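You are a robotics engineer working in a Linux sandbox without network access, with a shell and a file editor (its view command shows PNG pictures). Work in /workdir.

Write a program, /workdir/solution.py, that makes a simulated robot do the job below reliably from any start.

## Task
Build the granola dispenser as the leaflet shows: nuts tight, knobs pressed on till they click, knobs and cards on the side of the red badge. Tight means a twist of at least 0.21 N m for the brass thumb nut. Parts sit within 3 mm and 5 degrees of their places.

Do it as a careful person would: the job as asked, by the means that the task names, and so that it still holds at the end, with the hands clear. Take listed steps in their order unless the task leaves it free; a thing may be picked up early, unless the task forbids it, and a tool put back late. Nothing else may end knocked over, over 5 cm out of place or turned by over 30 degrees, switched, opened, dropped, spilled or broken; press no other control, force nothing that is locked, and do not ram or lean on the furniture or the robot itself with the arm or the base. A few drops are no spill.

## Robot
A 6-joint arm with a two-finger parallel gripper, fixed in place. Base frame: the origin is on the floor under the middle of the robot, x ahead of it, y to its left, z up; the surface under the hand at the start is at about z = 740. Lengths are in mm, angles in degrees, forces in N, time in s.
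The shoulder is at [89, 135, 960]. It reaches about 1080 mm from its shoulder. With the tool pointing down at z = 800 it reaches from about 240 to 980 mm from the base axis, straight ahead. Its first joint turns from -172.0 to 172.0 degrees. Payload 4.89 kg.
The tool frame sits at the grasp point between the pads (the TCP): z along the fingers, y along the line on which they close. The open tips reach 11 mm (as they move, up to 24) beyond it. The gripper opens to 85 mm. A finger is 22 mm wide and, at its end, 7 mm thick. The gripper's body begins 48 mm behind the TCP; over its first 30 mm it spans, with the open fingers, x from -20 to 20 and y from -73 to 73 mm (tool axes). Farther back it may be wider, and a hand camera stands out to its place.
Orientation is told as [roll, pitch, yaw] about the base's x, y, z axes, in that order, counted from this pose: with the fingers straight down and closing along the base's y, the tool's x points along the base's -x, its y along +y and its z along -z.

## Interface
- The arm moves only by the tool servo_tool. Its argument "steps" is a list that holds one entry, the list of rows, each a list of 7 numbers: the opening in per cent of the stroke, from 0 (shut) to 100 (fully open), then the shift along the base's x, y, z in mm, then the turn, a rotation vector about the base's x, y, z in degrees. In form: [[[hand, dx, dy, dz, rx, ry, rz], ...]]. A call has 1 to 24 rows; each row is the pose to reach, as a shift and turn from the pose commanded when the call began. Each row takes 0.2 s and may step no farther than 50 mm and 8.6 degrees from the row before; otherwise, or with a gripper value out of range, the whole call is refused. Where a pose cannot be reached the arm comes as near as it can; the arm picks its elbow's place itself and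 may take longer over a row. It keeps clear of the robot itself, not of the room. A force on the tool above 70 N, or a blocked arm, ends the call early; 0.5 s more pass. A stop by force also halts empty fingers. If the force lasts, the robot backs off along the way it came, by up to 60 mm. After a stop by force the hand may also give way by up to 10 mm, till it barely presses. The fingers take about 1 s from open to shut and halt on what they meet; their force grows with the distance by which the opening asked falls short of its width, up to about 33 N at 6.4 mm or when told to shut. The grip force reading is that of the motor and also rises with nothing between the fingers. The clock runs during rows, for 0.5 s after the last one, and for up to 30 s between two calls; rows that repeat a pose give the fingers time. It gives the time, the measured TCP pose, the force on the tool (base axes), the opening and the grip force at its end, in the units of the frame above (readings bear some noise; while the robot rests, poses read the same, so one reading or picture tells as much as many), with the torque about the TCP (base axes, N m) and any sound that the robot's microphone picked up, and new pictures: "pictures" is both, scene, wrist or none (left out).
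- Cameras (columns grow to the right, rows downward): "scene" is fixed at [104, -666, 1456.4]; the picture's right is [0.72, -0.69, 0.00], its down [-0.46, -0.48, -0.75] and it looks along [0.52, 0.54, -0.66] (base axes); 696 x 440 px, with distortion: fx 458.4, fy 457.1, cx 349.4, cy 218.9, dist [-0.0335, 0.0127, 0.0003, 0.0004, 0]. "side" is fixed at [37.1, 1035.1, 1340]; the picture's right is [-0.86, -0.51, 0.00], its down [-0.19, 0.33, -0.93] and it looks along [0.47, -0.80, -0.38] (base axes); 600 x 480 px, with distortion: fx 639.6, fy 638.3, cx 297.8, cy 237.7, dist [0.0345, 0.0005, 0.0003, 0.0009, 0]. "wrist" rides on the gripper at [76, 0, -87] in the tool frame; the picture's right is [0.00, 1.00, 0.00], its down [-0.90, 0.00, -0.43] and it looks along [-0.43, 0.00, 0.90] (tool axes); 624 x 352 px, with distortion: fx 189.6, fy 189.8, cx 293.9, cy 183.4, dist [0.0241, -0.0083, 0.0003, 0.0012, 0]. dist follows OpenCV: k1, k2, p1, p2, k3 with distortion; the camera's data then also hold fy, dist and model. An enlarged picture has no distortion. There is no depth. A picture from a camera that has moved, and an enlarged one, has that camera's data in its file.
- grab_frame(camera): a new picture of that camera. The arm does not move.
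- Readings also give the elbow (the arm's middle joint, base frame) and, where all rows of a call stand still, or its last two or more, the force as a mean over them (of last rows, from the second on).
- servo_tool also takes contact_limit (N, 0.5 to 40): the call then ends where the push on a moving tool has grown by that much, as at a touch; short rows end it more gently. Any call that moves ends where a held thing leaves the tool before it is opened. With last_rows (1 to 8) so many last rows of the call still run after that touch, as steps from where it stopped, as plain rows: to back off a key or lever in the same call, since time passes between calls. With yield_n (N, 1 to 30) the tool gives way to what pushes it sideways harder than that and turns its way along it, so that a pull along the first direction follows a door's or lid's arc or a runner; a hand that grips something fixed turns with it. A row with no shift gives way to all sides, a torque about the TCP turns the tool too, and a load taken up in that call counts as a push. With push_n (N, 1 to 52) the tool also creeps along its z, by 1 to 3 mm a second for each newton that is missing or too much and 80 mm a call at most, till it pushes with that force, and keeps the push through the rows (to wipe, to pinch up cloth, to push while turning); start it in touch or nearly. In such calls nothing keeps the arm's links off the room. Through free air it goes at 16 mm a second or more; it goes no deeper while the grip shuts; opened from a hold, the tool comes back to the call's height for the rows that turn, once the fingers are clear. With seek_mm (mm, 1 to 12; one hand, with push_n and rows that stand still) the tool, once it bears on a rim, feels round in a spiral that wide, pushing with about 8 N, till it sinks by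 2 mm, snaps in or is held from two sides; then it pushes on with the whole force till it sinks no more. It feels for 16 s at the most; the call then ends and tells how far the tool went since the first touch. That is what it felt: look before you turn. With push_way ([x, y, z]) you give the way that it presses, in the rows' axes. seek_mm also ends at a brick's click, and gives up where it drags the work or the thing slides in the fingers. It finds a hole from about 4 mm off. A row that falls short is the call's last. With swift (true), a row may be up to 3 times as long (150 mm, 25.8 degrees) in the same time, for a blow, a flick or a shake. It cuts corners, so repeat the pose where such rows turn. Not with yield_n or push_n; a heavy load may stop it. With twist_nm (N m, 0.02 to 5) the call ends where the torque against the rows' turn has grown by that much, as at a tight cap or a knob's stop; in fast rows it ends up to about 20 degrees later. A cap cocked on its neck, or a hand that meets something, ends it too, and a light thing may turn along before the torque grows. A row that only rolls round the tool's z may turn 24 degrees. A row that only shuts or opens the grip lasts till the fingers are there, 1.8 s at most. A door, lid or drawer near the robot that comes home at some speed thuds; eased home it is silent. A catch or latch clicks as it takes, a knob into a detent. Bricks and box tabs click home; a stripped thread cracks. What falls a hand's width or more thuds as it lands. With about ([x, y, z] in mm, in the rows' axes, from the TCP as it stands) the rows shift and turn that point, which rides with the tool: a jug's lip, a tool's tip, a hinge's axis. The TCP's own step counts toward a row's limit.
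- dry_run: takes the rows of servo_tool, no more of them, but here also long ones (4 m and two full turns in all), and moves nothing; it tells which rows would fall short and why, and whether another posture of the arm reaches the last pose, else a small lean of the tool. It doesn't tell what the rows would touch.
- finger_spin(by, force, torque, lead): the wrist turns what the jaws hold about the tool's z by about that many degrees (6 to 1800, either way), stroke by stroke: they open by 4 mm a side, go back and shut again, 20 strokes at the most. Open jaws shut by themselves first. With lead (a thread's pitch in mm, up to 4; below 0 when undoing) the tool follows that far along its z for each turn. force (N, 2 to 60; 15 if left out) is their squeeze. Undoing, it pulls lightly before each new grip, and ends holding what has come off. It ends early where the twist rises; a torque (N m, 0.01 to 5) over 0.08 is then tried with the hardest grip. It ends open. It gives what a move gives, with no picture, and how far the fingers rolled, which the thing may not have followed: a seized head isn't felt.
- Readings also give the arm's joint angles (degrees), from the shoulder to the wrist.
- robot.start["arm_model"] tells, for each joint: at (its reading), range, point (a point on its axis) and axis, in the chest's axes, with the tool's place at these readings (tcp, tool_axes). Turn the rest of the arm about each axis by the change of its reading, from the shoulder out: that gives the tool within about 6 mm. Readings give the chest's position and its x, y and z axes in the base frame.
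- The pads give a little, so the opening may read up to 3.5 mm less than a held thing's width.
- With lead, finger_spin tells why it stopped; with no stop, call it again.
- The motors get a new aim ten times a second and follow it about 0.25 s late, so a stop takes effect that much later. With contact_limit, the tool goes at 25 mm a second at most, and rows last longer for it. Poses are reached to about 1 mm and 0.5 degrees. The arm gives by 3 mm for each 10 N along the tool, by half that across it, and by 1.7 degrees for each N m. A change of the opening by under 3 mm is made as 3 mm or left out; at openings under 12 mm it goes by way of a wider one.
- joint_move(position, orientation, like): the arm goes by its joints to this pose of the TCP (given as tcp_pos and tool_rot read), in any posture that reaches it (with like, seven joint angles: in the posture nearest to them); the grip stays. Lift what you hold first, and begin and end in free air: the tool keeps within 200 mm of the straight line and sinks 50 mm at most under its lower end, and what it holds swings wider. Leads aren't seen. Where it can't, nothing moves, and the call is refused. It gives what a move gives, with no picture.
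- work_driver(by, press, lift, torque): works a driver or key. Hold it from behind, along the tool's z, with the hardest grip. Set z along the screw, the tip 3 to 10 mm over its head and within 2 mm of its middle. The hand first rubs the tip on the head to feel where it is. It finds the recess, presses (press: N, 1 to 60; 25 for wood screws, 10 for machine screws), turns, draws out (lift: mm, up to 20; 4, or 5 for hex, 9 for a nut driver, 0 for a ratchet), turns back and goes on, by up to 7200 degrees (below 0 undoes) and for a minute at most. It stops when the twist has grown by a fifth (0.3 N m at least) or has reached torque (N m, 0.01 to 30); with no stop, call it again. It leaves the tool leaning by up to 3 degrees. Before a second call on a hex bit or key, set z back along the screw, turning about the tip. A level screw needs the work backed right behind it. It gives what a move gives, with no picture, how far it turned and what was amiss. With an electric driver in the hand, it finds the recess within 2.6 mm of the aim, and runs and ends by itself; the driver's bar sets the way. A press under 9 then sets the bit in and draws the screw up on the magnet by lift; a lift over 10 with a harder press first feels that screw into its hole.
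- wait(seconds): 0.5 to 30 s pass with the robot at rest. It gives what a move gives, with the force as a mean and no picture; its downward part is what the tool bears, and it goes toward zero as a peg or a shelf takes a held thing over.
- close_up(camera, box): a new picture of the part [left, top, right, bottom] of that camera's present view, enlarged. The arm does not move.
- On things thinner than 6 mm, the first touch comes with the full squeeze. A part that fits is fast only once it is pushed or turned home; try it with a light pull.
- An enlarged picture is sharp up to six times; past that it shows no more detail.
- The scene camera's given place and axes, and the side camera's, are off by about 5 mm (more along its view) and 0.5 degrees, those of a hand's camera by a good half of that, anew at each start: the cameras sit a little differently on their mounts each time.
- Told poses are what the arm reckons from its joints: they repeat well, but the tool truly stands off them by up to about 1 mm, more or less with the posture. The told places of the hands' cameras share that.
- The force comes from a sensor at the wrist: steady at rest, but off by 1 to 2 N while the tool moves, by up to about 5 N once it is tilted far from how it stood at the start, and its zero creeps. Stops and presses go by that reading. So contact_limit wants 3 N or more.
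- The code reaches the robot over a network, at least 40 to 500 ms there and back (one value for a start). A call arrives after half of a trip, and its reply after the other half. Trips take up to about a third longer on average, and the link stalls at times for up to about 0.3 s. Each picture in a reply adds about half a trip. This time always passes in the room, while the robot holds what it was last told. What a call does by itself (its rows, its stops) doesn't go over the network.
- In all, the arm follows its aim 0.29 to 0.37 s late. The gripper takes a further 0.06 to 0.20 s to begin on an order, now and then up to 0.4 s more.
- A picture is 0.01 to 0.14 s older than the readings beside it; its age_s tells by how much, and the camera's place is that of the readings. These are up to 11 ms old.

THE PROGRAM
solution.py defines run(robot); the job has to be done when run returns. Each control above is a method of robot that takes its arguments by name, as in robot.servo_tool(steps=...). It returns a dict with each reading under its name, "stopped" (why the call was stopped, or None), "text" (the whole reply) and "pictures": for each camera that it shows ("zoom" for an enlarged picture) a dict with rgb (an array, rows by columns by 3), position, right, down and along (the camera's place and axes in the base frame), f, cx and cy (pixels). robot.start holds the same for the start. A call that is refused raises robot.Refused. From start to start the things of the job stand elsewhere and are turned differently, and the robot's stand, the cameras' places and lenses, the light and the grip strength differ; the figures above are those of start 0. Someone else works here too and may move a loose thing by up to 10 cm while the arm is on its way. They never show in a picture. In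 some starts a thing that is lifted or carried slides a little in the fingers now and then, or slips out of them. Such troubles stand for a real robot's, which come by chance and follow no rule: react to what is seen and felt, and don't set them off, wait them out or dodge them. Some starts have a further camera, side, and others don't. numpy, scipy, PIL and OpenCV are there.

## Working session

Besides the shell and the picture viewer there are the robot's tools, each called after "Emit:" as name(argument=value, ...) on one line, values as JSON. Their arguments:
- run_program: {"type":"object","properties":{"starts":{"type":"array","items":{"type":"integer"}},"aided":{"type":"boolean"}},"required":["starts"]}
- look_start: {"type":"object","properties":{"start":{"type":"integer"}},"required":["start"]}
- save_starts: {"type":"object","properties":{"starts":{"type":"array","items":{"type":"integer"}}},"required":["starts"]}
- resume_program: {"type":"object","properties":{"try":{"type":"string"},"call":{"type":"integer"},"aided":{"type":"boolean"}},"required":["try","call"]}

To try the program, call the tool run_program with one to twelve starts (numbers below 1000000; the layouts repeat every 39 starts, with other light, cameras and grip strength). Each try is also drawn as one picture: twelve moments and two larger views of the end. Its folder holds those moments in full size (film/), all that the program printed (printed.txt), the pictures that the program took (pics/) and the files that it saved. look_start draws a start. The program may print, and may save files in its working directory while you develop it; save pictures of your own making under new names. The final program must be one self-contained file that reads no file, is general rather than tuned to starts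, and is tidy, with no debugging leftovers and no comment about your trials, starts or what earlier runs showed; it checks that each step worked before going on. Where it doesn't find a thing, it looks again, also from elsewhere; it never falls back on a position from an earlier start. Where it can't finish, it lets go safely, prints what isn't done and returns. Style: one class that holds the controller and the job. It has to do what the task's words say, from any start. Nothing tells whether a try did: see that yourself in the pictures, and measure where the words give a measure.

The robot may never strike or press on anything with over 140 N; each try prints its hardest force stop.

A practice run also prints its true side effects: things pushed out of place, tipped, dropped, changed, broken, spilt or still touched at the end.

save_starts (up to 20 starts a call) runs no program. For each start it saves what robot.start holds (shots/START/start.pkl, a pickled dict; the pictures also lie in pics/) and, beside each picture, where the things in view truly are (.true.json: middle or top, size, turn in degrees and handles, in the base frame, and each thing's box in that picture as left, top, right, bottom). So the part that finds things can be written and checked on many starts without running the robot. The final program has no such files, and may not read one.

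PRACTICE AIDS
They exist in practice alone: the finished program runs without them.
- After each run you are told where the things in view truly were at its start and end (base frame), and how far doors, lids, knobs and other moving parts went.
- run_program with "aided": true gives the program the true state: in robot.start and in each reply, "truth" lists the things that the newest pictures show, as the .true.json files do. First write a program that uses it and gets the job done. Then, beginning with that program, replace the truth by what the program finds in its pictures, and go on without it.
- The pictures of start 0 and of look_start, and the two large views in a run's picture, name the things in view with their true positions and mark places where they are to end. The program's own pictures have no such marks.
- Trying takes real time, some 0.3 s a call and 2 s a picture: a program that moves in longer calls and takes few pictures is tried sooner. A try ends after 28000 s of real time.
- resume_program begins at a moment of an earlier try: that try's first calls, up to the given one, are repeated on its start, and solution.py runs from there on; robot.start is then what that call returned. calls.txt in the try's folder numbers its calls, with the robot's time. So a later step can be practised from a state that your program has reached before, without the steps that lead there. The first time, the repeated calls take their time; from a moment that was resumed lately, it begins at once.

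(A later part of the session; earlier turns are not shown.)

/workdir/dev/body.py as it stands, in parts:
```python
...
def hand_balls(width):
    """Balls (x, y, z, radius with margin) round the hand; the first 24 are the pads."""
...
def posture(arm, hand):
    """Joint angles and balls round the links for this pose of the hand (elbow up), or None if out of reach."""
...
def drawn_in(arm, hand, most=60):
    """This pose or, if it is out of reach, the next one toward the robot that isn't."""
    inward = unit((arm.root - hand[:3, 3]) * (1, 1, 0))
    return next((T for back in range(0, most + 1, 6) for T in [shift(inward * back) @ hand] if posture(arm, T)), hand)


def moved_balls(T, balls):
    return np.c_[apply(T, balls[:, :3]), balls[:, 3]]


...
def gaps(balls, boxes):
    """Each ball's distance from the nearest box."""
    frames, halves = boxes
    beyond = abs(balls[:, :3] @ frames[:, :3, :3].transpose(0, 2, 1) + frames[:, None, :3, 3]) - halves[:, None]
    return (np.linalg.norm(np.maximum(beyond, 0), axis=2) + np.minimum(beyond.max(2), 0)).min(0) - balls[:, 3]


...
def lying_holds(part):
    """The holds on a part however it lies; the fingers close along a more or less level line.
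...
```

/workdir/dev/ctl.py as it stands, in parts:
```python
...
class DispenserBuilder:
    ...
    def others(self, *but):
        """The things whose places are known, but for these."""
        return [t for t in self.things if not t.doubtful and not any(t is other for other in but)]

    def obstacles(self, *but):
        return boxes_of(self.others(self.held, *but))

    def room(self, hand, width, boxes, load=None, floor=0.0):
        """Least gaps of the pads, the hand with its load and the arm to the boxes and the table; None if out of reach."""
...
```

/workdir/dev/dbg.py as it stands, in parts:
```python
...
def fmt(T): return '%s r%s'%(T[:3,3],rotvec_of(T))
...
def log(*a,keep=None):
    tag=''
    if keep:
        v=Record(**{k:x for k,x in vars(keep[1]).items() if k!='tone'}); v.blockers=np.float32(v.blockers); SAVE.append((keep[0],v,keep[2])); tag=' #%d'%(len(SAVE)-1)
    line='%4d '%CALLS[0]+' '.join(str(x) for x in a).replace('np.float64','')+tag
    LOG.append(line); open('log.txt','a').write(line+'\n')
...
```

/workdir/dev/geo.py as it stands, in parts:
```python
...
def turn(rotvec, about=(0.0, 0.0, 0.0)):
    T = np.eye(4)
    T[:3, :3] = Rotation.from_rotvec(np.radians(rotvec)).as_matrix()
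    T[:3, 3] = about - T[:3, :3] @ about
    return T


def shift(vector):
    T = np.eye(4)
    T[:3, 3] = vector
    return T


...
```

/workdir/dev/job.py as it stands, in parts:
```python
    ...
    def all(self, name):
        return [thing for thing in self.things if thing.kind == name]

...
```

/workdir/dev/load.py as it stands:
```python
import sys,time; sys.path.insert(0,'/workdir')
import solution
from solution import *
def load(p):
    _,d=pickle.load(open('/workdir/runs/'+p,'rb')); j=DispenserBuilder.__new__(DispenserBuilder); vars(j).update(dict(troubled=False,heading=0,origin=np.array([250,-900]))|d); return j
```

```bash
cd /workdir/dev && (timeout 570 sh -c 'python3 feas.py 1; python3 feas.py 2') | grep -E 'FAIL|!' | grep -v '^\(9\|20\|21\)/'
```

```text
11/1 13s nut:30/33 PARK nut(917,-413)w28 t0 knob:40/41!2
19/1 15s PARK nut(887,-447)w28 t0 knob:45/14!2 PARK knob(911,-470)w34 t89
23/1 2s FAIL the chute is out of reach[array([1141., -335.])]
27/1 4s FAIL the seal is out of reach[array([1080., -229.])]
19/2 13s PARK nut(887,-447)w28 t0 knob:40/27!2
27/2 3s FAIL the seal is out of reach[array([1115., -258.])]
28/2 8s PARK hopper(891,-299)w3 t0 PARK hopper(591,-332)w3 t0 PARK hopper(591,-332)w3 t0 PARK hopper(591,-332)w3 t0 FAIL knob
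```

Emit:
run_program(starts=[59,60,62,65,66])

```text
start 59: the program ran to its end; ended at 1610 s after 588 calls; force stops 0; side effects: gd card1 is still touched; gd lid1 is still touched; picture: runs/045_start59/film.png
truly, at the start (base frame, mm): crumb catcher middle [449.0, -190.0, 748.0], turned -138.0 degrees; wooden bridge middle [527.0, -267.0, 745.0], turned 40.0 degrees; dispenser chute middle [768.0, -2.0, 758.0], turned -38.0 degrees; wheel housing middle [851.0, -95.0, 770.0], turned -127.0 degrees; hopper seal middle [909.0, -43.0, 747.0], turned -135.0 degrees; clear hopper middle [796.0, -225.0, 792.0], turned -151.0 degrees; hopper lid middle [947.0, -138.0, 754.0], turned 139.0 degrees; paddle wheel middle [686.0, -147.0, 759.0], turned -147.0 degrees; orange granola card middle [200.0, -462.0, 771.0], turned -135.0 degrees; dispenser chute middle [256.0, -584.0, 758.0], turned 95.0 degrees; wheel housing middle [409.0, -511.0, 770.0], turned 86.0 degrees; hopper seal middle [162.0, -627.0, 747.0], turned -67.0 degrees; clear hopper middle [700.0, -627.0, 792.0], turned -46.0 degrees; hopper lid middle [378.0, -650.0, 754.0], turned 179.0 degrees; paddle wheel middle [325.0, -344.0, 759.0], turned -141.0 degrees; teal muesli card middle [231.0, -493.0, 771.0], turned -135.0 degrees
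truly, at the end (base frame, mm): crumb catcher middle [634.0, -350.0, 759.0], turned -135.0 degrees; wooden bridge middle [633.0, -349.0, 843.0], turned 45.0 degrees; dispenser chute middle [670.0, -312.0, 844.0], turned 43.0 degrees; wheel housing middle [670.0, -311.0, 885.0], turned -137.0 degrees; hopper seal middle [670.0, -311.0, 917.0], turned -137.0 degrees; clear hopper middle [668.0, -308.0, 964.0], turned -138.0 degrees; hopper lid middle [670.0, -311.0, 1023.0], turned 132.0 degrees; paddle wheel middle [663.0, -305.0, 888.0], turned -137.0 degrees; orange granola card middle [639.0, -275.0, 1014.0], turned -138.0 degrees; dispenser chute middle [597.0, -386.0, 846.0], turned 44.0 degrees; wheel housing middle [597.0, -382.0, 890.0], turned 43.0 degrees; hopper seal middle [597.0, -378.0, 921.0], turned 43.0 degrees; clear hopper middle [592.0, -367.0, 968.0], turned -139.0 degrees; hopper lid middle [593.0, -360.0, 1027.0], turned -139.0 degrees; paddle wheel middle [591.0, -375.0, 891.0], turned -136.0 degrees; teal muesli card middle [562.0, -326.0, 1011.0], turned -140.0 degrees
The dispenser is built.

start 60: the program ran to its end; ended at 1824 s after 619 calls; force stops 0; side effects: none; picture: runs/045_start60/film.png
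truly, at the start (base frame, mm): crumb catcher middle [454.0, -260.0, 748.0], turned 30.0 degrees; wooden bridge middle [545.0, -334.0, 745.0], turned -138.0 degrees; dispenser chute middle [738.0, -200.0, 758.0], turned -140.0 degrees; wheel housing middle [798.0, -118.0, 770.0], turned -19.0 degrees; hopper seal middle [911.0, -69.0, 747.0], turned 81.0 degrees; clear hopper middle [806.0, -293.0, 792.0], turned -118.0 degrees; hopper lid middle [903.0, -210.0, 754.0], turned -140.0 degrees; paddle wheel middle [636.0, -161.0, 759.0], turned -134.0 degrees; orange granola card middle [175.0, -569.0, 771.0], turned -141.0 degrees; dispenser chute middle [331.0, -556.0, 758.0], turned 81.0 degrees; wheel housing middle [258.0, -731.0, 770.0], turned 82.0 degrees; hopper seal middle [478.0, -583.0, 747.0], turned -101.0 degrees; clear hopper middle [641.0, -637.0, 792.0], turned -41.0 degrees; hopper lid middle [395.0, -803.0, 754.0], turned -122.0 degrees; paddle wheel middle [373.0, -441.0, 759.0], turned -115.0 degrees; teal muesli card middle [203.0, -603.0, 771.0], turned -141.0 degrees
truly, at the end (base frame, mm): crumb catcher middle [634.0, -421.0, 759.0], turned -135.0 degrees; wooden bridge middle [633.0, -421.0, 843.0], turned 45.0 degrees; dispenser chute middle [670.0, -384.0, 844.0], turned -45.0 degrees; wheel housing middle [669.0, -383.0, 885.0], turned 45.0 degrees; hopper seal middle [669.0, -383.0, 917.0], turned 45.0 degrees; clear hopper middle [666.0, -379.0, 964.0], turned -135.0 degrees; hopper lid middle [669.0, -381.0, 1023.0], turned -135.0 degrees; paddle wheel middle [662.0, -377.0, 888.0], turned -135.0 degrees; orange granola card middle [635.0, -348.0, 1014.0], turned -135.0 degrees; dispenser chute middle [598.0, -458.0, 844.0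], turned 45.0 degrees; wheel housing middle [598.0, -458.0, 885.0], turned 45.0 degrees; hopper seal middle [598.0, -458.0, 917.0], turned -45.0 degrees; clear hopper middle [595.0, -455.0, 964.0], turned -135.0 degrees; hopper lid middle [598.0, -457.0, 1023.0], turned -135.0 degrees; paddle wheel middle [590.0, -450.0, 888.0], turned -135.0 degrees; teal muesli card middle [565.0, -423.0, 1014.0], turned -135.0 degrees
While fitting the hopper: the hopper could not be picked up.
The dispenser is built.

start 62: the program ran to its end; ended at 2246 s after 847 calls; force stops 0; side effects: none; picture: runs/045_start62/film.png
truly, at the start (base frame, mm): crumb catcher middle [708.0, -23.0, 748.0], turned -88.0 degrees; wooden bridge middle [810.0, -15.0, 745.0], turned -93.0 degrees; dispenser chute middle [947.0, 447.0, 758.0], turned -65.0 degrees; wheel housing middle [869.0, 191.0, 770.0], turned -60.0 degrees; hopper seal middle [773.0, 384.0, 747.0], turned 100.0 degrees; clear hopper middle [997.0, 210.0, 792.0], turned 21.0 degrees; hopper lid middle [1015.0, 344.0, 754.0], turned -88.0 degrees; paddle wheel middle [729.0, 191.0, 759.0], turned -94.0 degrees; orange granola card middle [727.0, -334.0, 771.0], turned -84.0 degrees; dispenser chute middle [1076.0, -295.0, 758.0], turned -94.0 degrees; wheel housing middle [682.0, -460.0, 770.0], turned 91.0 degrees; hopper seal middle [861.0, -444.0, 747.0], turned 29.0 degrees; clear hopper middle [893.0, -234.0, 792.0], turned -110.0 degrees; hopper lid middle [1039.0, -413.0, 754.0], turned 122.0 degrees; paddle wheel middle [734.0, -232.0, 759.0], turned -81.0 degrees; teal muesli card middle [771.0, -330.0, 771.0], turned -84.0 degrees
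truly, at the end (base frame, mm): crumb catcher middle [945.0, 0.0, 759.0], turned -90.0 degrees; wooden bridge middle [945.0, 0.0, 843.0], turned -90.0 degrees; dispenser chute middle [945.0, 52.0, 844.0], turned 0.0 degrees; wheel housing middle [945.0, 52.0, 885.0], turned -90.0 degrees; hopper seal middle [945.0, 52.0, 917.0], turned 90.0 degrees; clear hopper middle [940.0, -52.0, 964.0], turned -91.0 degrees; hopper lid middle [944.0, 52.0, 1023.0], turned -90.0 degrees; paddle wheel middle [933.0, 52.0, 888.0], turned -90.0 degrees; orange granola card middle [896.0, 52.0, 1014.0], turned -89.0 degrees; dispenser chute middle [944.0, -52.0, 844.0], turned -90.0 degrees; wheel housing middle [944.0, -51.0, 885.0], turned 89.0 degrees; hopper seal middle [944.0, -52.0, 917.0], turned 89.0 degrees; clear hopper middle [941.0, 52.0, 964.0], turned -90.0 degrees; hopper lid middle [944.0, -52.0, 1023.0], turned 89.0 degrees; paddle wheel middle [935.0, -51.0, 888.0], turned -91.0 degrees; teal muesli card middle [896.0, -52.0, 1014.0], turned -91.0 degrees
While fitting the lid: the lid slipped out of the fingers.
While fitting the lid: the lid slipped out of the fingers.
The dispenser is built.

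start 65: the program ran to its end; ended at 1642 s after 645 calls; force stops 0; side effects: none; picture: runs/045_start65/film.png
truly, at the start (base frame, mm): crumb catcher middle [579.0, -122.0, 748.0], turned -91.0 degrees; wooden bridge middle [677.0, -159.0, 745.0], turned -87.0 degrees; dispenser chute middle [691.0, 124.0, 758.0], turned 178.0 degrees; wheel housing middle [604.0, 133.0, 770.0], turned -38.0 degrees; hopper seal middle [733.0, 270.0, 747.0], turned 7.0 degrees; clear hopper middle [879.0, 77.0, 792.0], turned 143.0 degrees; hopper lid middle [861.0, 226.0, 754.0], turned -31.0 degrees; paddle wheel middle [686.0, 50.0, 759.0], turned -99.0 degrees; orange granola card middle [541.0, -535.0, 771.0], turned -105.0 degrees; dispenser chute middle [788.0, -375.0, 758.0], turned 111.0 degrees; wheel housing middle [991.0, -525.0, 770.0], turned -72.0 degrees; hopper seal middle [710.0, -471.0, 747.0], turned -12.0 degrees; clear hopper middle [1015.0, -401.0, 792.0], turned -127.0 degrees; hopper lid middle [856.0, -491.0, 754.0], turned 112.0 degrees; paddle wheel middle [591.0, -340.0, 759.0], turned -87.0 degrees; teal muesli card middle [584.0, -546.0, 771.0], turned -105.0 degrees
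truly, at the end (base frame, mm): crumb catcher middle [795.0, -150.0, 759.0], turned -90.0 degrees; wooden bridge middle [795.0, -151.0, 843.0], turned -90.0 degrees; dispenser chute middle [795.0, -98.0, 844.0], turned 90.0 degrees; wheel housing middle [796.0, -98.0, 885.0], turned -90.0 degrees; hopper seal middle [796.0, -99.0, 917.0], turned 0.0 degrees; clear hopper middle [792.0, -99.0, 964.0], turned -90.0 degrees; hopper lid middle [796.0, -99.0, 1023.0], turned -90.0 degrees; paddle wheel middle [785.0, -99.0, 888.0], turned -90.0 degrees; orange granola card middle [748.0, -99.0, 1014.0], turned -89.0 degrees; dispenser chute middle [795.0, -203.0, 844.0], turned 90.0 degrees; wheel housing middle [795.0, -204.0, 885.0], turned -90.0 degrees; hopper seal middle [795.0, -203.0, 917.0], turned 90.0 degrees; clear hopper middle [791.0, -204.0, 964.0], turned -90.0 degrees; hopper lid middle [794.0, -204.0, 1023.0], turned 90.0 degrees; paddle wheel middle [784.0, -203.0, 888.0], turned -90.0 degrees; teal muesli card middle [746.0, -204.0, 1014.0], turned -89.0 degrees
While fitting the nut: the nut could not be picked up.
The dispenser is built.

start 66: the program ran to its end; ended at 1374 s after 529 calls; force stops 0; side effects: none; picture: runs/045_start66/film.png
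truly, at the start (base frame, mm): crumb catcher middle [630.0, -7.0, 748.0], turned -92.0 degrees; wooden bridge middle [723.0, 4.0, 745.0], turned -88.0 degrees; dispenser chute middle [660.0, 367.0, 758.0], turned 176.0 degrees; wheel housing middle [780.0, 219.0, 770.0], turned 41.0 degrees; hopper seal middle [772.0, 405.0, 747.0], turned -139.0 degrees; clear hopper middle [934.0, 218.0, 792.0], turned -105.0 degrees; hopper lid middle [903.0, 354.0, 754.0], turned -147.0 degrees; paddle wheel middle [631.0, 203.0, 759.0], turned -79.0 degrees; orange granola card middle [680.0, -296.0, 771.0], turned -77.0 degrees; dispenser chute middle [769.0, -183.0, 758.0], turned -85.0 degrees; wheel housing middle [656.0, -428.0, 770.0], turned 157.0 degrees; hopper seal middle [1079.0, -228.0, 747.0], turned -48.0 degrees; clear hopper middle [922.0, -212.0, 792.0], turned 165.0 degrees; hopper lid middle [811.0, -371.0, 754.0], turned -88.0 degrees; paddle wheel middle [628.0, -189.0, 759.0], turned -94.0 degrees; teal muesli card middle [723.0, -286.0, 771.0], turned -77.0 degrees
truly, at the end (base frame, mm): crumb catcher middle [846.0, 1.0, 759.0], turned -89.0 degrees; wooden bridge middle [846.0, 0.0, 843.0], turned -90.0 degrees; dispenser chute middle [845.0, 52.0, 844.0], turned 90.0 degrees; wheel housing middle [845.0, 51.0, 885.0], turned 90.0 degrees; hopper seal middle [845.0, 51.0, 917.0], turned 180.0 degrees; clear hopper middle [962.0, 189.0, 789.0], turned -79.0 degrees; hopper lid middle [903.0, 354.0, 754.0], turned -147.0 degrees; paddle wheel middle [836.0, 52.0, 888.0], turned -90.0 degrees; orange granola card middle [680.0, -296.0, 771.0], turned -77.0 degrees; dispenser chute middle [846.0, -52.0, 844.0], turned -180.0 degrees; wheel housing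 middle [846.0, -52.0, 885.0], turned 90.0 degrees; hopper seal middle [846.0, -51.0, 917.0], turned -90.0 degrees; clear hopper middle [841.0, 51.0, 964.0], turned -90.0 degrees; hopper lid middle [811.0, -371.0, 754.0], turned -88.0 degrees; paddle wheel middle [837.0, -52.0, 888.0], turned -90.0 degrees; teal muesli card middle [723.0, -286.0, 771.0], turned -77.0 degrees
While fitting the hopper: the hopper slipped out of the fingers.
Stopped: the hopper is out of reach.
Not done: right hopper, left card, right card, left lid, right lid.
```

```bash
cd /workdir/dev && awk '/checkpoint chute 1/,/checkpoint housing -1/' ../runs/045_start59/log.txt | cut -c1-190; awk '/checkpoint housing 1/,/checkpoint wheel -1/' ../runs/045_start59/log.txt | cut -c1-190; cat sh2.py
```

```text
 186 checkpoint chute 1
 186 TAKE chute [ 256.86 -584.82  740.19] r[0.   0.   4.48] lean 0 -> 0 to tilt 0 [ 595.79 -385.3 ] cost 1.8  width 58 t 730.0
 188    measure chute moved [-0.55  0.62  0.  ] r[0.   0.   0.24] 0.86 #54
 191    measure chute moved [ 0.53 -0.18  0.  ] r[0. 0. 0.] 0.81 #55
 194    grip 58.1 39.4 [ 0.3  0.1 -0.1]
 195    measure chute moved [0.33 0.01 0.  ] r[ 0.    0.   -0.33] 0.7 #56
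 195    grasp off plan [-0.15 -0.03  0.34] r[ 0.12 -0.09  0.24]
 195    in hand [-0.47  0.02  0.68] r[ 0.    0.24 -0.01] 0.74 #57
 199    in hand [ 0.  -0.1  0. ] r[ 0.   0.  -0.1] 0.61 #58
 199    in hand [ 0.22 -0.11 -0.5 ] r[-0.   -0.19 -0.07] 0.63 #59
 199    in hand [ 0.2   0.   -0.49] r[ 0.   -0.18  0.  ] 0.62 #60
 199    in hand [ 0.01 -0.11 -0.01] r[-0.   -0.01 -0.07] 0.63 #61
 199    in hand [ 0.15 -0.   -0.41] r[-0.   -0.   -0.04] 0.62 #62
 199    in hand [ 0.07 -0.11 -0.09] r[-0.   -0.19 -0.04] 0.63 #63
 199    measure bridge moved [-0.08  0.85  0.  ] r[0.   0.   0.09] 0.74 #64
 202    in hand [ 0.   -0.03  0.  ] r[ 0.    0.   -0.12] 0.83 #65
 202    in hand [-0.   -0.03 -0.05] r[ 0.   -0.23 -0.07] 0.83 #66
 204    stop touch [-0.1 -0.4 -0.6]
 204    short [ 0.87 -0.21  0.3 ] [ 0.   0.  -0.3]
 208    measure chute moved [0.17 0.57 0.  ] r[0.   0.   0.06] 0.83 #67
 208 checkpoint housing -1
 231 checkpoint housing 1
 231 TAKE housing [ 409.57 -511.75  740.19] r[ 0.    0.   84.94] lean 0 -> 0 to tilt 0 [ 596.78 -386.44] cost 1.3  width 57.4 t 830.9
 233    measure housing moved [0.36 0.   0.  ] r[0.   0.   0.31] 0.79 #78
 236    measure housing moved [0.02 0.09 0.  ] r[0.   0.   0.05] 0.75 #79
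 239    grip 58.1 38.8 [ 0.  -0.2 -0.3]
 240    measure housing moved [ 0.19 -0.02  0.  ] r[ 0.    0.   -0.02] 0.68 #80
 240    grasp off plan [-0.14 -0.04  0.1 ] r[0.14 0.04 0.01]
 240    in hand [-0.53 -0.05  0.81] r[-0.   -0.08  0.11] 0.74 #81
 244    in hand [-0.   -0.03  0.  ] r[ 0.    0.   -0.24] 0.75 #82
 244    in hand [-0.1  -0.04  0.01] r[ 0.   -0.   -0.24] 0.76 #83
 244    measure chute moved [-0.5   0.29  0.  ] r[0.   0.   0.04] 0.61 #84
 247    in hand [ 0.   -0.02  0.  ] r[-0.    0.   -0.25] 0.77 #85
 247    in hand [-0.15 -0.01  0.18] r[ 0.    0.17 -0.24] 0.79 #86
 249    stop touch [ 0.1 -0.1 -0.1]
 249    short [0.18 0.33 0.5 ] [0.14 0.   1.1 ]
 253    measure housing moved [ 0.27 -0.26  0.  ] r[ 0.    0.   -0.02] 0.71 #87
 253 checkpoint wheel -1
import sys,pickle,glob
from body import *; from draw import *; from mont import mont
ims=[];lab=[]
for a in sys.argv[3:]:
    d,idx=a.split(':'); S=pickle.load(open(glob.glob('/workdir/runs/%s/save.pkl'%d.replace('s','_start'))[0],'rb'))
    for i in eval('['+idx+']'): ims.append(overlay(S[i][1],[(S[i][0],S[i][2])])); lab.append('%s #%d'%(d,i))
mont(ims,int(sys.argv[1]),labels=lab,scale=float(sys.argv[2]))
```

```bash
cd /workdir/dev && awk '/checkpoint hopper 1/,0' ../runs/045_start66/log.txt | cut -c1-190
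```

```text
 489 checkpoint hopper 1
 489 TAKE hopper [937.43 217.27 740.66] r[  -0.    -0.  -105.3] lean 0 -> 0 to tilt 0 [846.98 -50.99] cost 8.9  width 3 t 1276.6
 491    measure hopper moved [-0.22  0.7   0.  ] r[ 0.   0.  -0.3] 0.64 #202
 494    measure hopper moved [-0.    0.09  0.  ] r[0.   0.   0.03] 0.62 #203
 497    grip 2.9 20.4 [ 0.2 -0.2 -0.5]
 498    measure hopper moved [ 0.02 -0.37  0.  ] r[0.   0.   0.02] 0.58 #204
 498    grasp off plan [ 0.06 -0.07  0.04] r[-0.27 -0.24  0.12]
 498    in hand [-0.16 -0.18  0.37] r[-0.    0.14 -0.04] 0.61 #205
 501    stop stopped in row 7: the held thing left the tool; the commanded pose is now the measured one [ 0.2  0.4 -0.9]
 504 TROUBLE the hopper slipped out of the fingers
 504 look for hopper [920.28 211.1  868.48] r[   0.05    0.47 -106.04]
 516    sighting hopper 280 range(0, 16, 4) [972.76 192.67 797.54] tilt 56 share 0.39 colour 0.89 merit 18.1
 516    sighting hopper 280 range(0, 16, 4) [1015.83  200.93  792.32] tilt 1 share 0.28 colour 1.00 merit -3.0
 516    sighting hopper 280 range(0, 16, 4) [1017.39  171.11  789.47] tilt 1 share 0.25 colour 0.97 merit -4.7
 523    sighting hopper 30 range(0, 28, 4) [974.34 193.25 798.28] tilt 54 share 0.45 colour 0.71 merit 24.6
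 523    sighting hopper 30 range(0, 28, 4) [953.76 176.34 797.43] tilt 44 share 0.19 colour 0.80 merit -10.8
 523    confirm hopper 3 [922.85 182.79 755.92] r[-45.14  37.46 -73.31] #206
 526    measure nut moved [ 0.14 -0.83  0.  ] r[0. 0. 0.] 0.74 #207
 528    measure nut moved [-0.52  0.22  0.  ] r[0. 0. 0.] 0.88 #208
 528    studs apart 229.7173828224497
```

```bash
cd /workdir/dev && tail -4 ../runs/045_start59/trace.txt | cut -c1-260; tail -3 ../runs/045_start59/log.txt | cut -c1-200; python3 -c "
from load import *
j=load('045_start59/ck_lid1.pkl'); print(fmt(j.rest), j.heading, j.room(j.rest,40,j.obstacles()))"
```

```text
584 servo_tool {} 1x[47.06  0.    0.    0.    0.    0.    0.  ] -> [597.1, -386.8, 1045.5] [0.1, -0.4, -46.6] F[-0.5, -1.7, -0.6] M[0.22, -0.1, 0.03] w40.3  []
585 servo_tool {'contact_limit': 6} 12x[47.06  0.    0.   25.    0.   -0.   -0.  ] -> [597.0, -386.9, 1070.6] [0.1, -0.4, -46.6] F[-0.4, -1.5, -1.2] M[0.17, -0.07, 0.0] w40.3  []
586 servo_tool {} 5x[47.06  0.    0.   45.   -0.   -0.    0.  ] -> [596.9, -386.8, 1115.2] [0.1, -0.4, -46.6] F[-0.7, -0.8, -0.9] M[0.11, -0.12, -0.01] w40.3  []
588 servo_tool {} 14x[  47.06  -62.03   39.73 -105.55    0.1     0.36   46.6 ] -> [534.5, -347.4, 1011.6] [-0.4, -0.2, -0.1] F[-2.8, -2.1, 5.4] M[0.11, -0.14, 0.03] w44.8  []
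 583    stop touch [-0.4 -1.9 -0.3]
 583    short [0.02 0.05 1.  ] [-0.33 -0.79  0.5 ]
 587    measure lid moved [0.15 0.73 0.  ] r[ 0.   0.  -0.2] 0.75 #209
[ 535.1 -347.1 1009.8] r[0. 0. 0.] -26.827001140092776 (np.float64(-5.219307065571343), np.float64(-6.499750792415483), np.float64(84.4259406002688))
```

View /workdir/runs/045_start59/film.png

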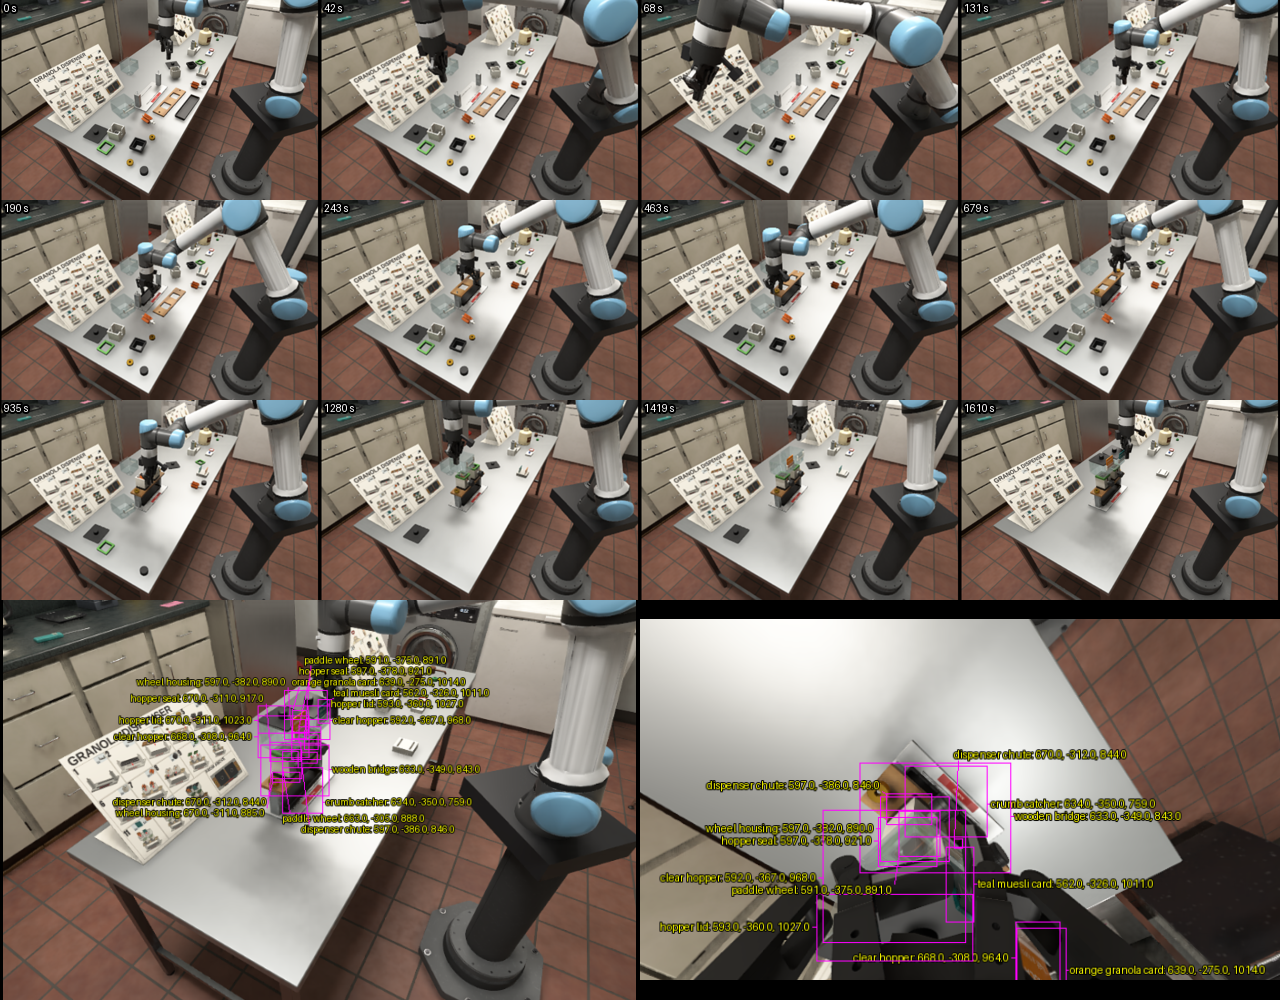

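```bash
cd /workdir/dev && ls ../runs/045_start66/ck_tr* ; cat > why.py <<'E'
from load import *
from collections import Counter
def why(j,part,holds):
    boxes=j.obstacles(part); names=[t.kind for t in j.others(part) for b in t.boxes]; c=Counter()
    for hold in holds:
        pick=part.T@hold.meet; r='ok'
        for rank,step in enumerate([0*Z, hold.come*hold.near,hold.come * 30, hold.come * 60, hold.come * hold.hover, Z * 12, Z * 12 + hold.come * 30]):
            T=drawn_in(j.arm,shift(step)@pick,60*(rank>=2)); room=j.room(T,hold.way.opening,boxes)
            if room is None: r='reach%d'%rank; break
            if min(room)<0:
                k=int(np.argmin(room)); balls=[moved_balls(T,hand_balls(hold.way.opening))[:24],moved_balls(T,hand_balls(hold.way.opening))[24:],posture(j.arm,T).balls][k]
                g=[gaps(balls,(boxes[0][i:i+1],boxes[1][i:i+1])).min() for i in range(len(names))]
                r='%s-%s%d'%(('pads','hand','arm')[k],names[int(np.argmin(g))] if min(g)<=min(room)+1e-6 else 'table',rank); break
        c[(hold.way.width,r)]+=1
    return c
if __name__=='__main__':
    j=load(sys.argv[1]); p=[t for t in j.all(sys.argv[2]) if not t.built][0]; p.doubtful=False
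    if len(sys.argv)>3: p.T=shift(eval(sys.argv[3]))@turn(np.array(eval(sys.argv[4])))
    print(fmt(p.T),p.T[:3,2]); print([(t.kind,*t.T[:2,3].round().astype(int).tolist()) for t in j.others(p) if not t.built])
    print(why(j,p,lying_holds(p)))
E
python3 why.py 045_start66/ck_tr504.pkl hopper '[922.85,182.79,755.92]' '[-45.14,37.46,-73.31]'; python3 sh2.py 1 1 045s66:206
```

```text
../runs/045_start66/ck_tr504.pkl
[922.85 182.79 755.92] r[-45.14  37.46 -73.31] [0.8  0.15 0.58]
[('lid', 902, 354), ('lid', 811, -371), ('stand', 845, 0), ('holder', 702, -291), ('easel', 1015, 203), ('leaflet', 1027, 203), ('stranger', 688, -732), ('stranger', 788, -869), ('stranger', 824, -693), ('card', 681, -296), ('card', 723, -286)]
Counter({(3, 'reach0'): 380, (39.4, 'reach0'): 9, (39.4, 'hand-stand0'): 4, (39.4, 'hand-bridge0'): 3, (39.4, 'hand-table0'): 2})
```

View /workdir/runs/045_start66/film.png

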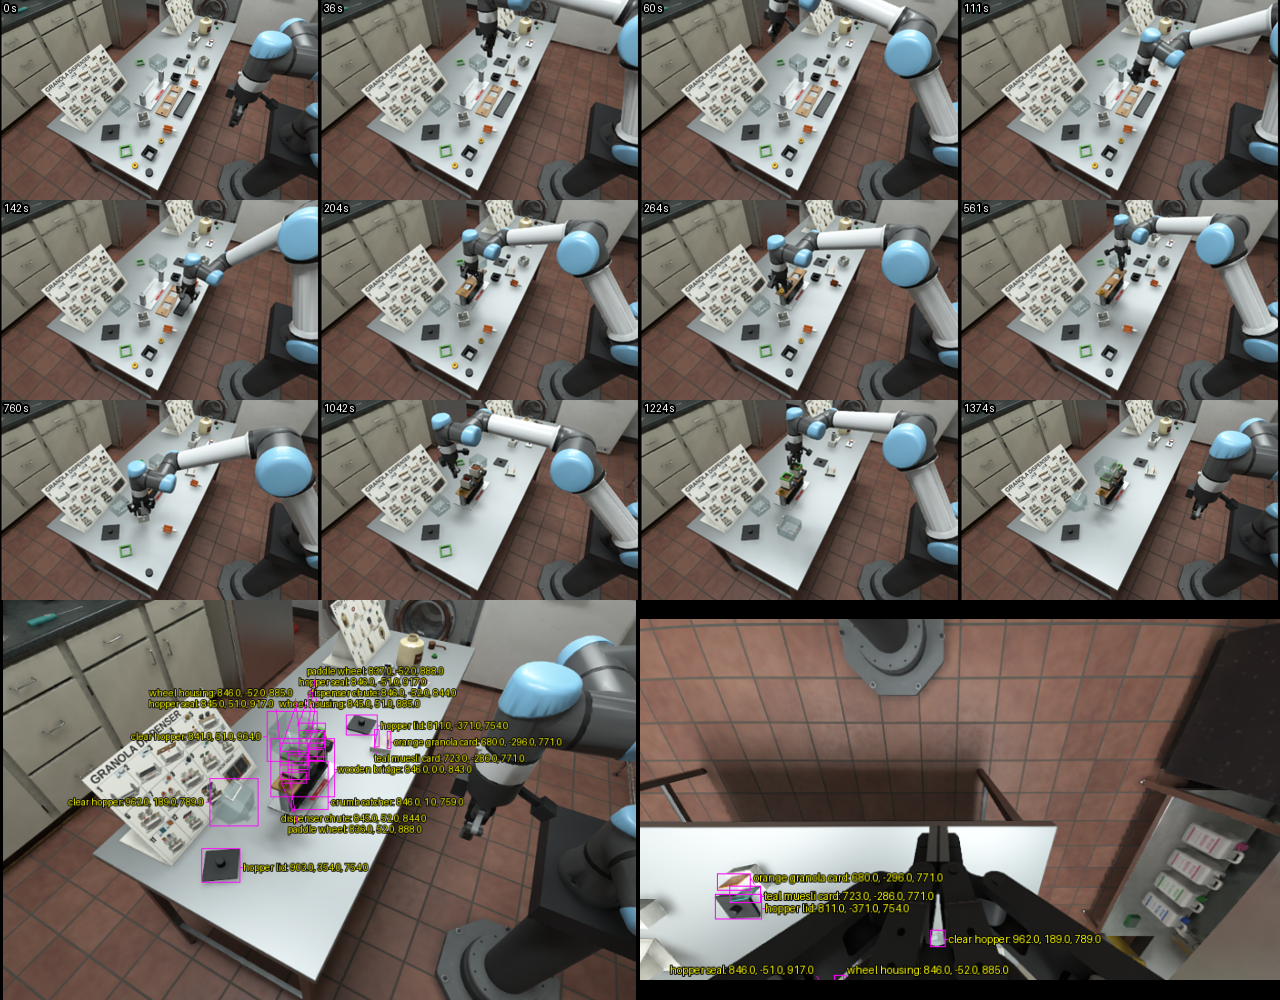

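```bash
cd /workdir/dev && cat > st.py <<'E'
import glob,re,collections
tot=collections.Counter(); sl=collections.Counter(); n=0; ns=0
for d in sorted(glob.glob('/workdir/runs/0*_start*')):
    r=int(d.split('/')[-1][:3])
    if r<26: continue
    try: L=open(d+'/log.txt').read(); P=open(d+'/printed.txt').read()
    except: continue
    if 'calibration' not in L: continue
    n+=1
    for k in re.findall(r'TAKE (\w+)',L): tot[k]+=1
    s=re.findall(r'TROUBLE the (\w+) slipped',L); art='DROPPED' in L
    if not art:
        ns+=bool(s)
        for k in s: sl[k]+=1
    st=re.findall(r'Stopped: (.*)',P)
    if st: print(d.split('/')[-1],'ART'*art,s[-2:],st[0][:50])
print(n,ns,{k:(sl[k],tot[k]) for k in tot})
E
python3 st.py
```

```text
029_start1  ['hopper'] the hopper could not be fitted.
029_start12  ['nut'] the nut could not be fitted.
029_start6  ['seal'] the seal could not be fitted.
030_start1  ['knob', 'hopper'] the hopper could not be fitted.
030_start8  ['nut', 'nut'] the nut could not be fitted.
033_start0 ART ['nut', 'wheel'] the wheel could not be fitted.
033_start2 ART ['hopper', 'lid'] the hopper could not be fitted.
033_start4 ART ['chute', 'chute'] the chute could not be fitted.
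033_start8 ART ['bridge', 'nut'] the nut could not be fitted.
033_start9 ART ['wheel'] the wheel could not be fitted.
037_start17  [] the lid could not be fitted.
042_start56  [] the catcher is out of reach.
043_start85  ['chute', 'knob'] the knob is not to be found.
044_start20  [] the seal is not to be found.
044_start21  [] the holder is not to be found.
044_start23  [] the nut is out of reach.
044_start24  ['bridge'] the bridge is out of reach.
044_start26  ['bridge'] the housing is out of reach.
044_start27  [] the seal is out of reach.
045_start66  ['hopper'] the hopper is out of reach.
58 21 {'catcher': (1, 56), 'bridge': (5, 66), 'nut': (11, 131), 'chute': (7, 118), 'housing': (2, 109), 'wheel': (0, 97), 'knob': (2, 108), 'seal': (2, 98), 'hopper': (5, 120), 'card': (0, 80), 'lid': (6, 98)}
```

```bash
cd /workdir/dev && ls ../runs/044_start24/ck_tr*; grep -E 'confirm|TROUBLE' ../runs/044_start24/log.txt | tail -3 | cut -c1-150; cat find.py | sed -n 150,309p
```

```text
../runs/044_start24/ck_tr109.pkl
 109 TROUBLE the bridge slipped out of the fingers
 138    confirm bridge 4 [673.62 -48.1  748.22] r[ 10.2   -9.88 -89.74] #17
    """T turned so that the badge, the orange card or the pocket is in front, and how well the colours suit it."""
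    if name == 'hopper':
        T = max((T @ pose(yaw=yaw) for yaw in FOUR), key=lambda T: pocket_merit(T, views))
    options = [T, T @ pose(yaw=180)] if name in ('stand', 'holder') else [T]
    shares = [max(colour_share(colour, apply(T, points), views) for colour, points in KIT[name][1]) for T in options]
    return options[np.argmax(shares)], max(shares)


def examine(name, T, views):
    """A candidate's pose, refined, and its merit; the merit is 0 if its colours or edges are wrong."""
    views = showing(views, apply(T, Z * KINDS[name].boxes[0][3] / 2))
    if facing(name, T, views)[1] < 0.15:
        return T, 0.0
    T, score = fit(KINDS[name].shape, T, views, 4, FLAT if KINDS[name].period else (0, 1), 4)
    T, share = facing(name, T, views)
    return T, (score + 0.2 * share) * (score > 0.25 and share > 0.25)


def overlap(one, other):
    return gaps(moved_balls(one.T, part_balls(one.kind)), boxes_of([other])).min() < -4 or \
        np.linalg.norm(one.T[:3, 3] - other.T[:3, 3]) < 22


def detect(views, wanted, corner, allowed):
    """Finds up to so many standing things of each wanted kind on the allowed cells."""
    volume, options = edge_volume(views, corner, allowed.shape, STUD_TOP), []
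    for name, count in wanted.items():
        for score, T in candidates(KINDS[name].shape, KINDS[name].period, volume, corner, allowed[None], count + 20):
            T, merit = examine(name, T, views)
            if merit and score + merit > 0.68:
                options.append(thing_of(name, T, merit=score + merit))
    found = []
    for thing in sorted(options, key=lambda thing: -thing.merit):
        if sum(other.kind == thing.kind for other in found) < wanted[thing.kind] and \
                not any(overlap(thing, other) or overlap(other, thing) for other in found):
            found.append(thing)
    return found


def discount(view, known):
    """Tells the view what these things hide, and which of its edges are theirs."""
    view.blockers = np.concatenate([apply(view.hand, view.fingers)] + [apply(t.T, t.shape.faces) for t in known])
    view.taken = np.zeros(view.size[::-1], np.uint8)
    for thing in known:
        ends = project(view, visible_pieces(placed(thing.shape, thing.T), view.T[:3, 3], view.blockers))
        width = 3 * view.f[0] / np.linalg.norm(view.T[:3, 3] - thing.T[:3, 3])
        cv2.polylines(view.taken, list(np.int32(np.rint(ends))), False, 1, int(2 + width))
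    return view


def colour_on(thing, T, views):
    """The share of the thing's colour on what the views show of it in this pose."""
    skin, faces = apply(T, skin_of(thing.shape)), apply(T, thing.shape.faces)
    return np.mean([colour_share(thing.colour, skin[~hidden(skin, view.T[:3, 3], np.concatenate([faces, view.blockers]))], [view])
                    for view in views])


def lying(thing, views, corner, allowed, floor, hunches=()):
    """The poses, standing or fallen, in which the views may show this thing, the likeliest first."""
    form, period, options, found = thing.shape, KINDS[thing.kind].period, [], []
    lies = [(laid(form, tilt, spin), 360 if tilt % 180 else min(period, 90))
            for tilt in (range(0, 181, 15) if KINDS[thing.kind].pinches else (0,)) for spin in range(0, period or 1, 90)]
    height = max(corners_of(form, lie)[:, 2].max() for lie, _ in lies) + LAYER * len(allowed)
    volume = edge_volume(views, corner, allowed.shape[1:], height)
    for lie, turns in lies:
        options += [(score + 0.1 * (lie[2, 2] > 0.99), T @ lie)
                    for score, T in candidates(placed(form, lie), turns, volume, corner, allowed, 4)]
    for T in [*hunches] + [T for _, T in sorted(options, key=lambda option: -option[0])]:
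        seeing = showing(views, middle_of(form, T))
        if len(found) < 24 and seeing and colour_on(thing, T, seeing) > 0.12:
            T, share = fit_lying(form, fit_lying(form, T, seeing, 4, FLAT, 5)[0], seeing, 3, range(6), 5)
            colour, sunk = colour_on(thing, T, seeing), max(0, floor - 1.5 - corners_of(form, T)[:, 2].min())
            found.append(Record(T=T, share=share, colour=colour, merit=proof(form, T, seeing) * min(1, 2 * colour) / (1 + sunk / 4)))
    return sorted(found, key=lambda option: -option.merit)


def print_amount(T, views):
    """How much print the views show where a card in this pose has its headline."""
    x, z = np.meshgrid(np.arange(-21, 21, 0.6), np.arange(34, 47, 0.6))
    patches = [sample(view.tone, project(view, apply(T, np.dstack([x, 0 * x + 1.4 * np.sign((view.T - T)[:3, 3] @ T[:3, 1]), z]))))
               for view in views]
    return sum(abs(patch - cv2.blur(patch, (7, 7))).mean() for patch in patches)


def right_way_up(name, T, views, floor):
    """Of the poses that have the same outline as T, the true or the most upright one; exact if it stands on the floor."""
    if name == 'card':
        T = max((T @ turn(Y * a, Z * 26) for a in FOUR), key=lambda T: print_amount(T, views) - print_amount(T @ turn(Y * 180, Z * 26), views))
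    if name == 'wheel':
        T = max((T @ turn(Y * a, Z * AXLE_HEIGHT) for a in range(360)), key=lambda T: T[2, 2])
    if name == 'bridge':
        T = max((T @ turn(X * a, Z * 5) for a in TWO), key=lambda T: T[2, 2])
    if tilt_of(T) < 5 and abs(T[2, 3] - floor) < 2.5:
        T = pose(*T[:2, 3], floor, yaw_of(T))
    return facing(name, T, views)[0] if name in KIT and tilt_of(T) < 12 else T


def plan_points(corner, size, z=0.0):
    return corner + np.dstack([*np.meshgrid(*(CELL * np.arange(n) for n in size), indexing='ij'), np.full(size, z)])


def seen_bare(views, masks, points):
    """Through which of these points some view sees bare table."""
    bare = np.zeros(points.shape[:-1], bool)
    for view, mask in zip(views, masks):
        pixels = project(view, points)
        bare |= inside(view, pixels) & (sample(mask, pixels) > 0)
    return bare


def table_top(bare):
    """The cells within the outline of the widest bare stretch."""
    _, label, stats, _ = cv2.connectedComponentsWithStats(np.uint8(bare))
    widest = label == 1 + np.argmax(stats[1:, cv2.CC_STAT_AREA])
    return cv2.fillConvexPoly(np.zeros(bare.shape, np.uint8), cv2.convexHull(cv2.findNonZero(np.uint8(widest))), 1) > 0


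def grown(cells, margin):
    return cv2.dilate(np.uint8(cells), np.ones((1 + 2 * round(margin / CELL),) * 2)) > 0


def find_leaflet(free, corner, near):
    """The leaflet on its easel, which faces this point, told by its foot: taken cells with free ones before and beside them."""
    offsets = plan_points(np.array([-250, -250, 0]), (201, 201))[::2, ::2]
    cells, found = plan_points(corner, free.shape)[::2, ::2], []
    for yaw in range(360):
        x, y = apply(pose(yaw=-yaw), offsets).transpose(2, 0, 1)[:2]
        under, before = (abs(x) < 208) & (abs(y - 24) < 20), (abs(x) < 208) & (abs(y + 6) < 10)
        beside = (abs(abs(x) - 226) < 14) & (abs(y - 24) < 20)
        kernel = before / before.sum() + beside / beside.sum() / 2 - 1.5 * under / under.sum()
        allowed = (np.linalg.norm(cells - near, axis=2) < 450) & ((cells - near) @ pose(yaw=yaw)[:3, 1] > 0)
        score = cv2.filter2D(np.float32(free[::2, ::2]), -1, kernel, borderType=cv2.BORDER_REPLICATE) * allowed
        found.append((score.max(), pose(*cells.reshape(-1, 3)[score.argmax()], yaw)))
    score, T = max(found, key=lambda item: item[0])
    log('leaflet', round(score, 2), fmt(T))  # dev
    return [thing_of('easel', T), thing_of('leaflet', T @ pose(0, 12, 4) @ turn(X * 60))] if score > 0.6 else []


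def covered(things, corner, size, margin, above=-np.inf):
    """The cells that lie under these things (what of them reaches above that height) or within the margin of them."""
    cover = np.zeros(size, np.uint8)
    for thing in things:
        for hx, hy, foot, top, x, y in thing.boxes:
            box = apply(thing.T, list(itertools.product((x - hx, x + hx), (y - hy, y + hy), (foot, top))))
            if box[:, 2].max() > above:
                cv2.fillConvexPoly(cover, cv2.convexHull(np.int32(np.rint((box - corner) / CELL))[:, 1::-1].copy()), 1)
    return grown(cover, margin)


def strangers(views, masks, unexplained, corner):
    """Boxes round whatever else stands on the table, as high as the views leave room for."""
    _, label, stats, _ = cv2.connectedComponentsWithStats(cv2.morphologyEx(np.uint8(unexplained), cv2.MORPH_OPEN, np.ones((9, 9))))
    found = []
    for index in range(1, len(stats)):
        points = corner + CELL * np.pad(np.argwhere(label == index), ((0, 0), (0, 1)))
        columns = points[::1 + len(points) // 400] + np.arange(10, 290, 20)[:, None, None] * Z
        heights = 10 + 20 * np.cumprod(~seen_bare(views, masks, columns), axis=0).sum(0)
        (x, y), size, yaw = cv2.minAreaRect(np.float32(points[:, :2]))
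        found.append(thing_of('stranger', pose(x, y, corner[2], yaw), boxes=[(size[0] / 2, size[1] / 2, 0, np.percentile(heights, 75), 0, 0)]))
    return found
```

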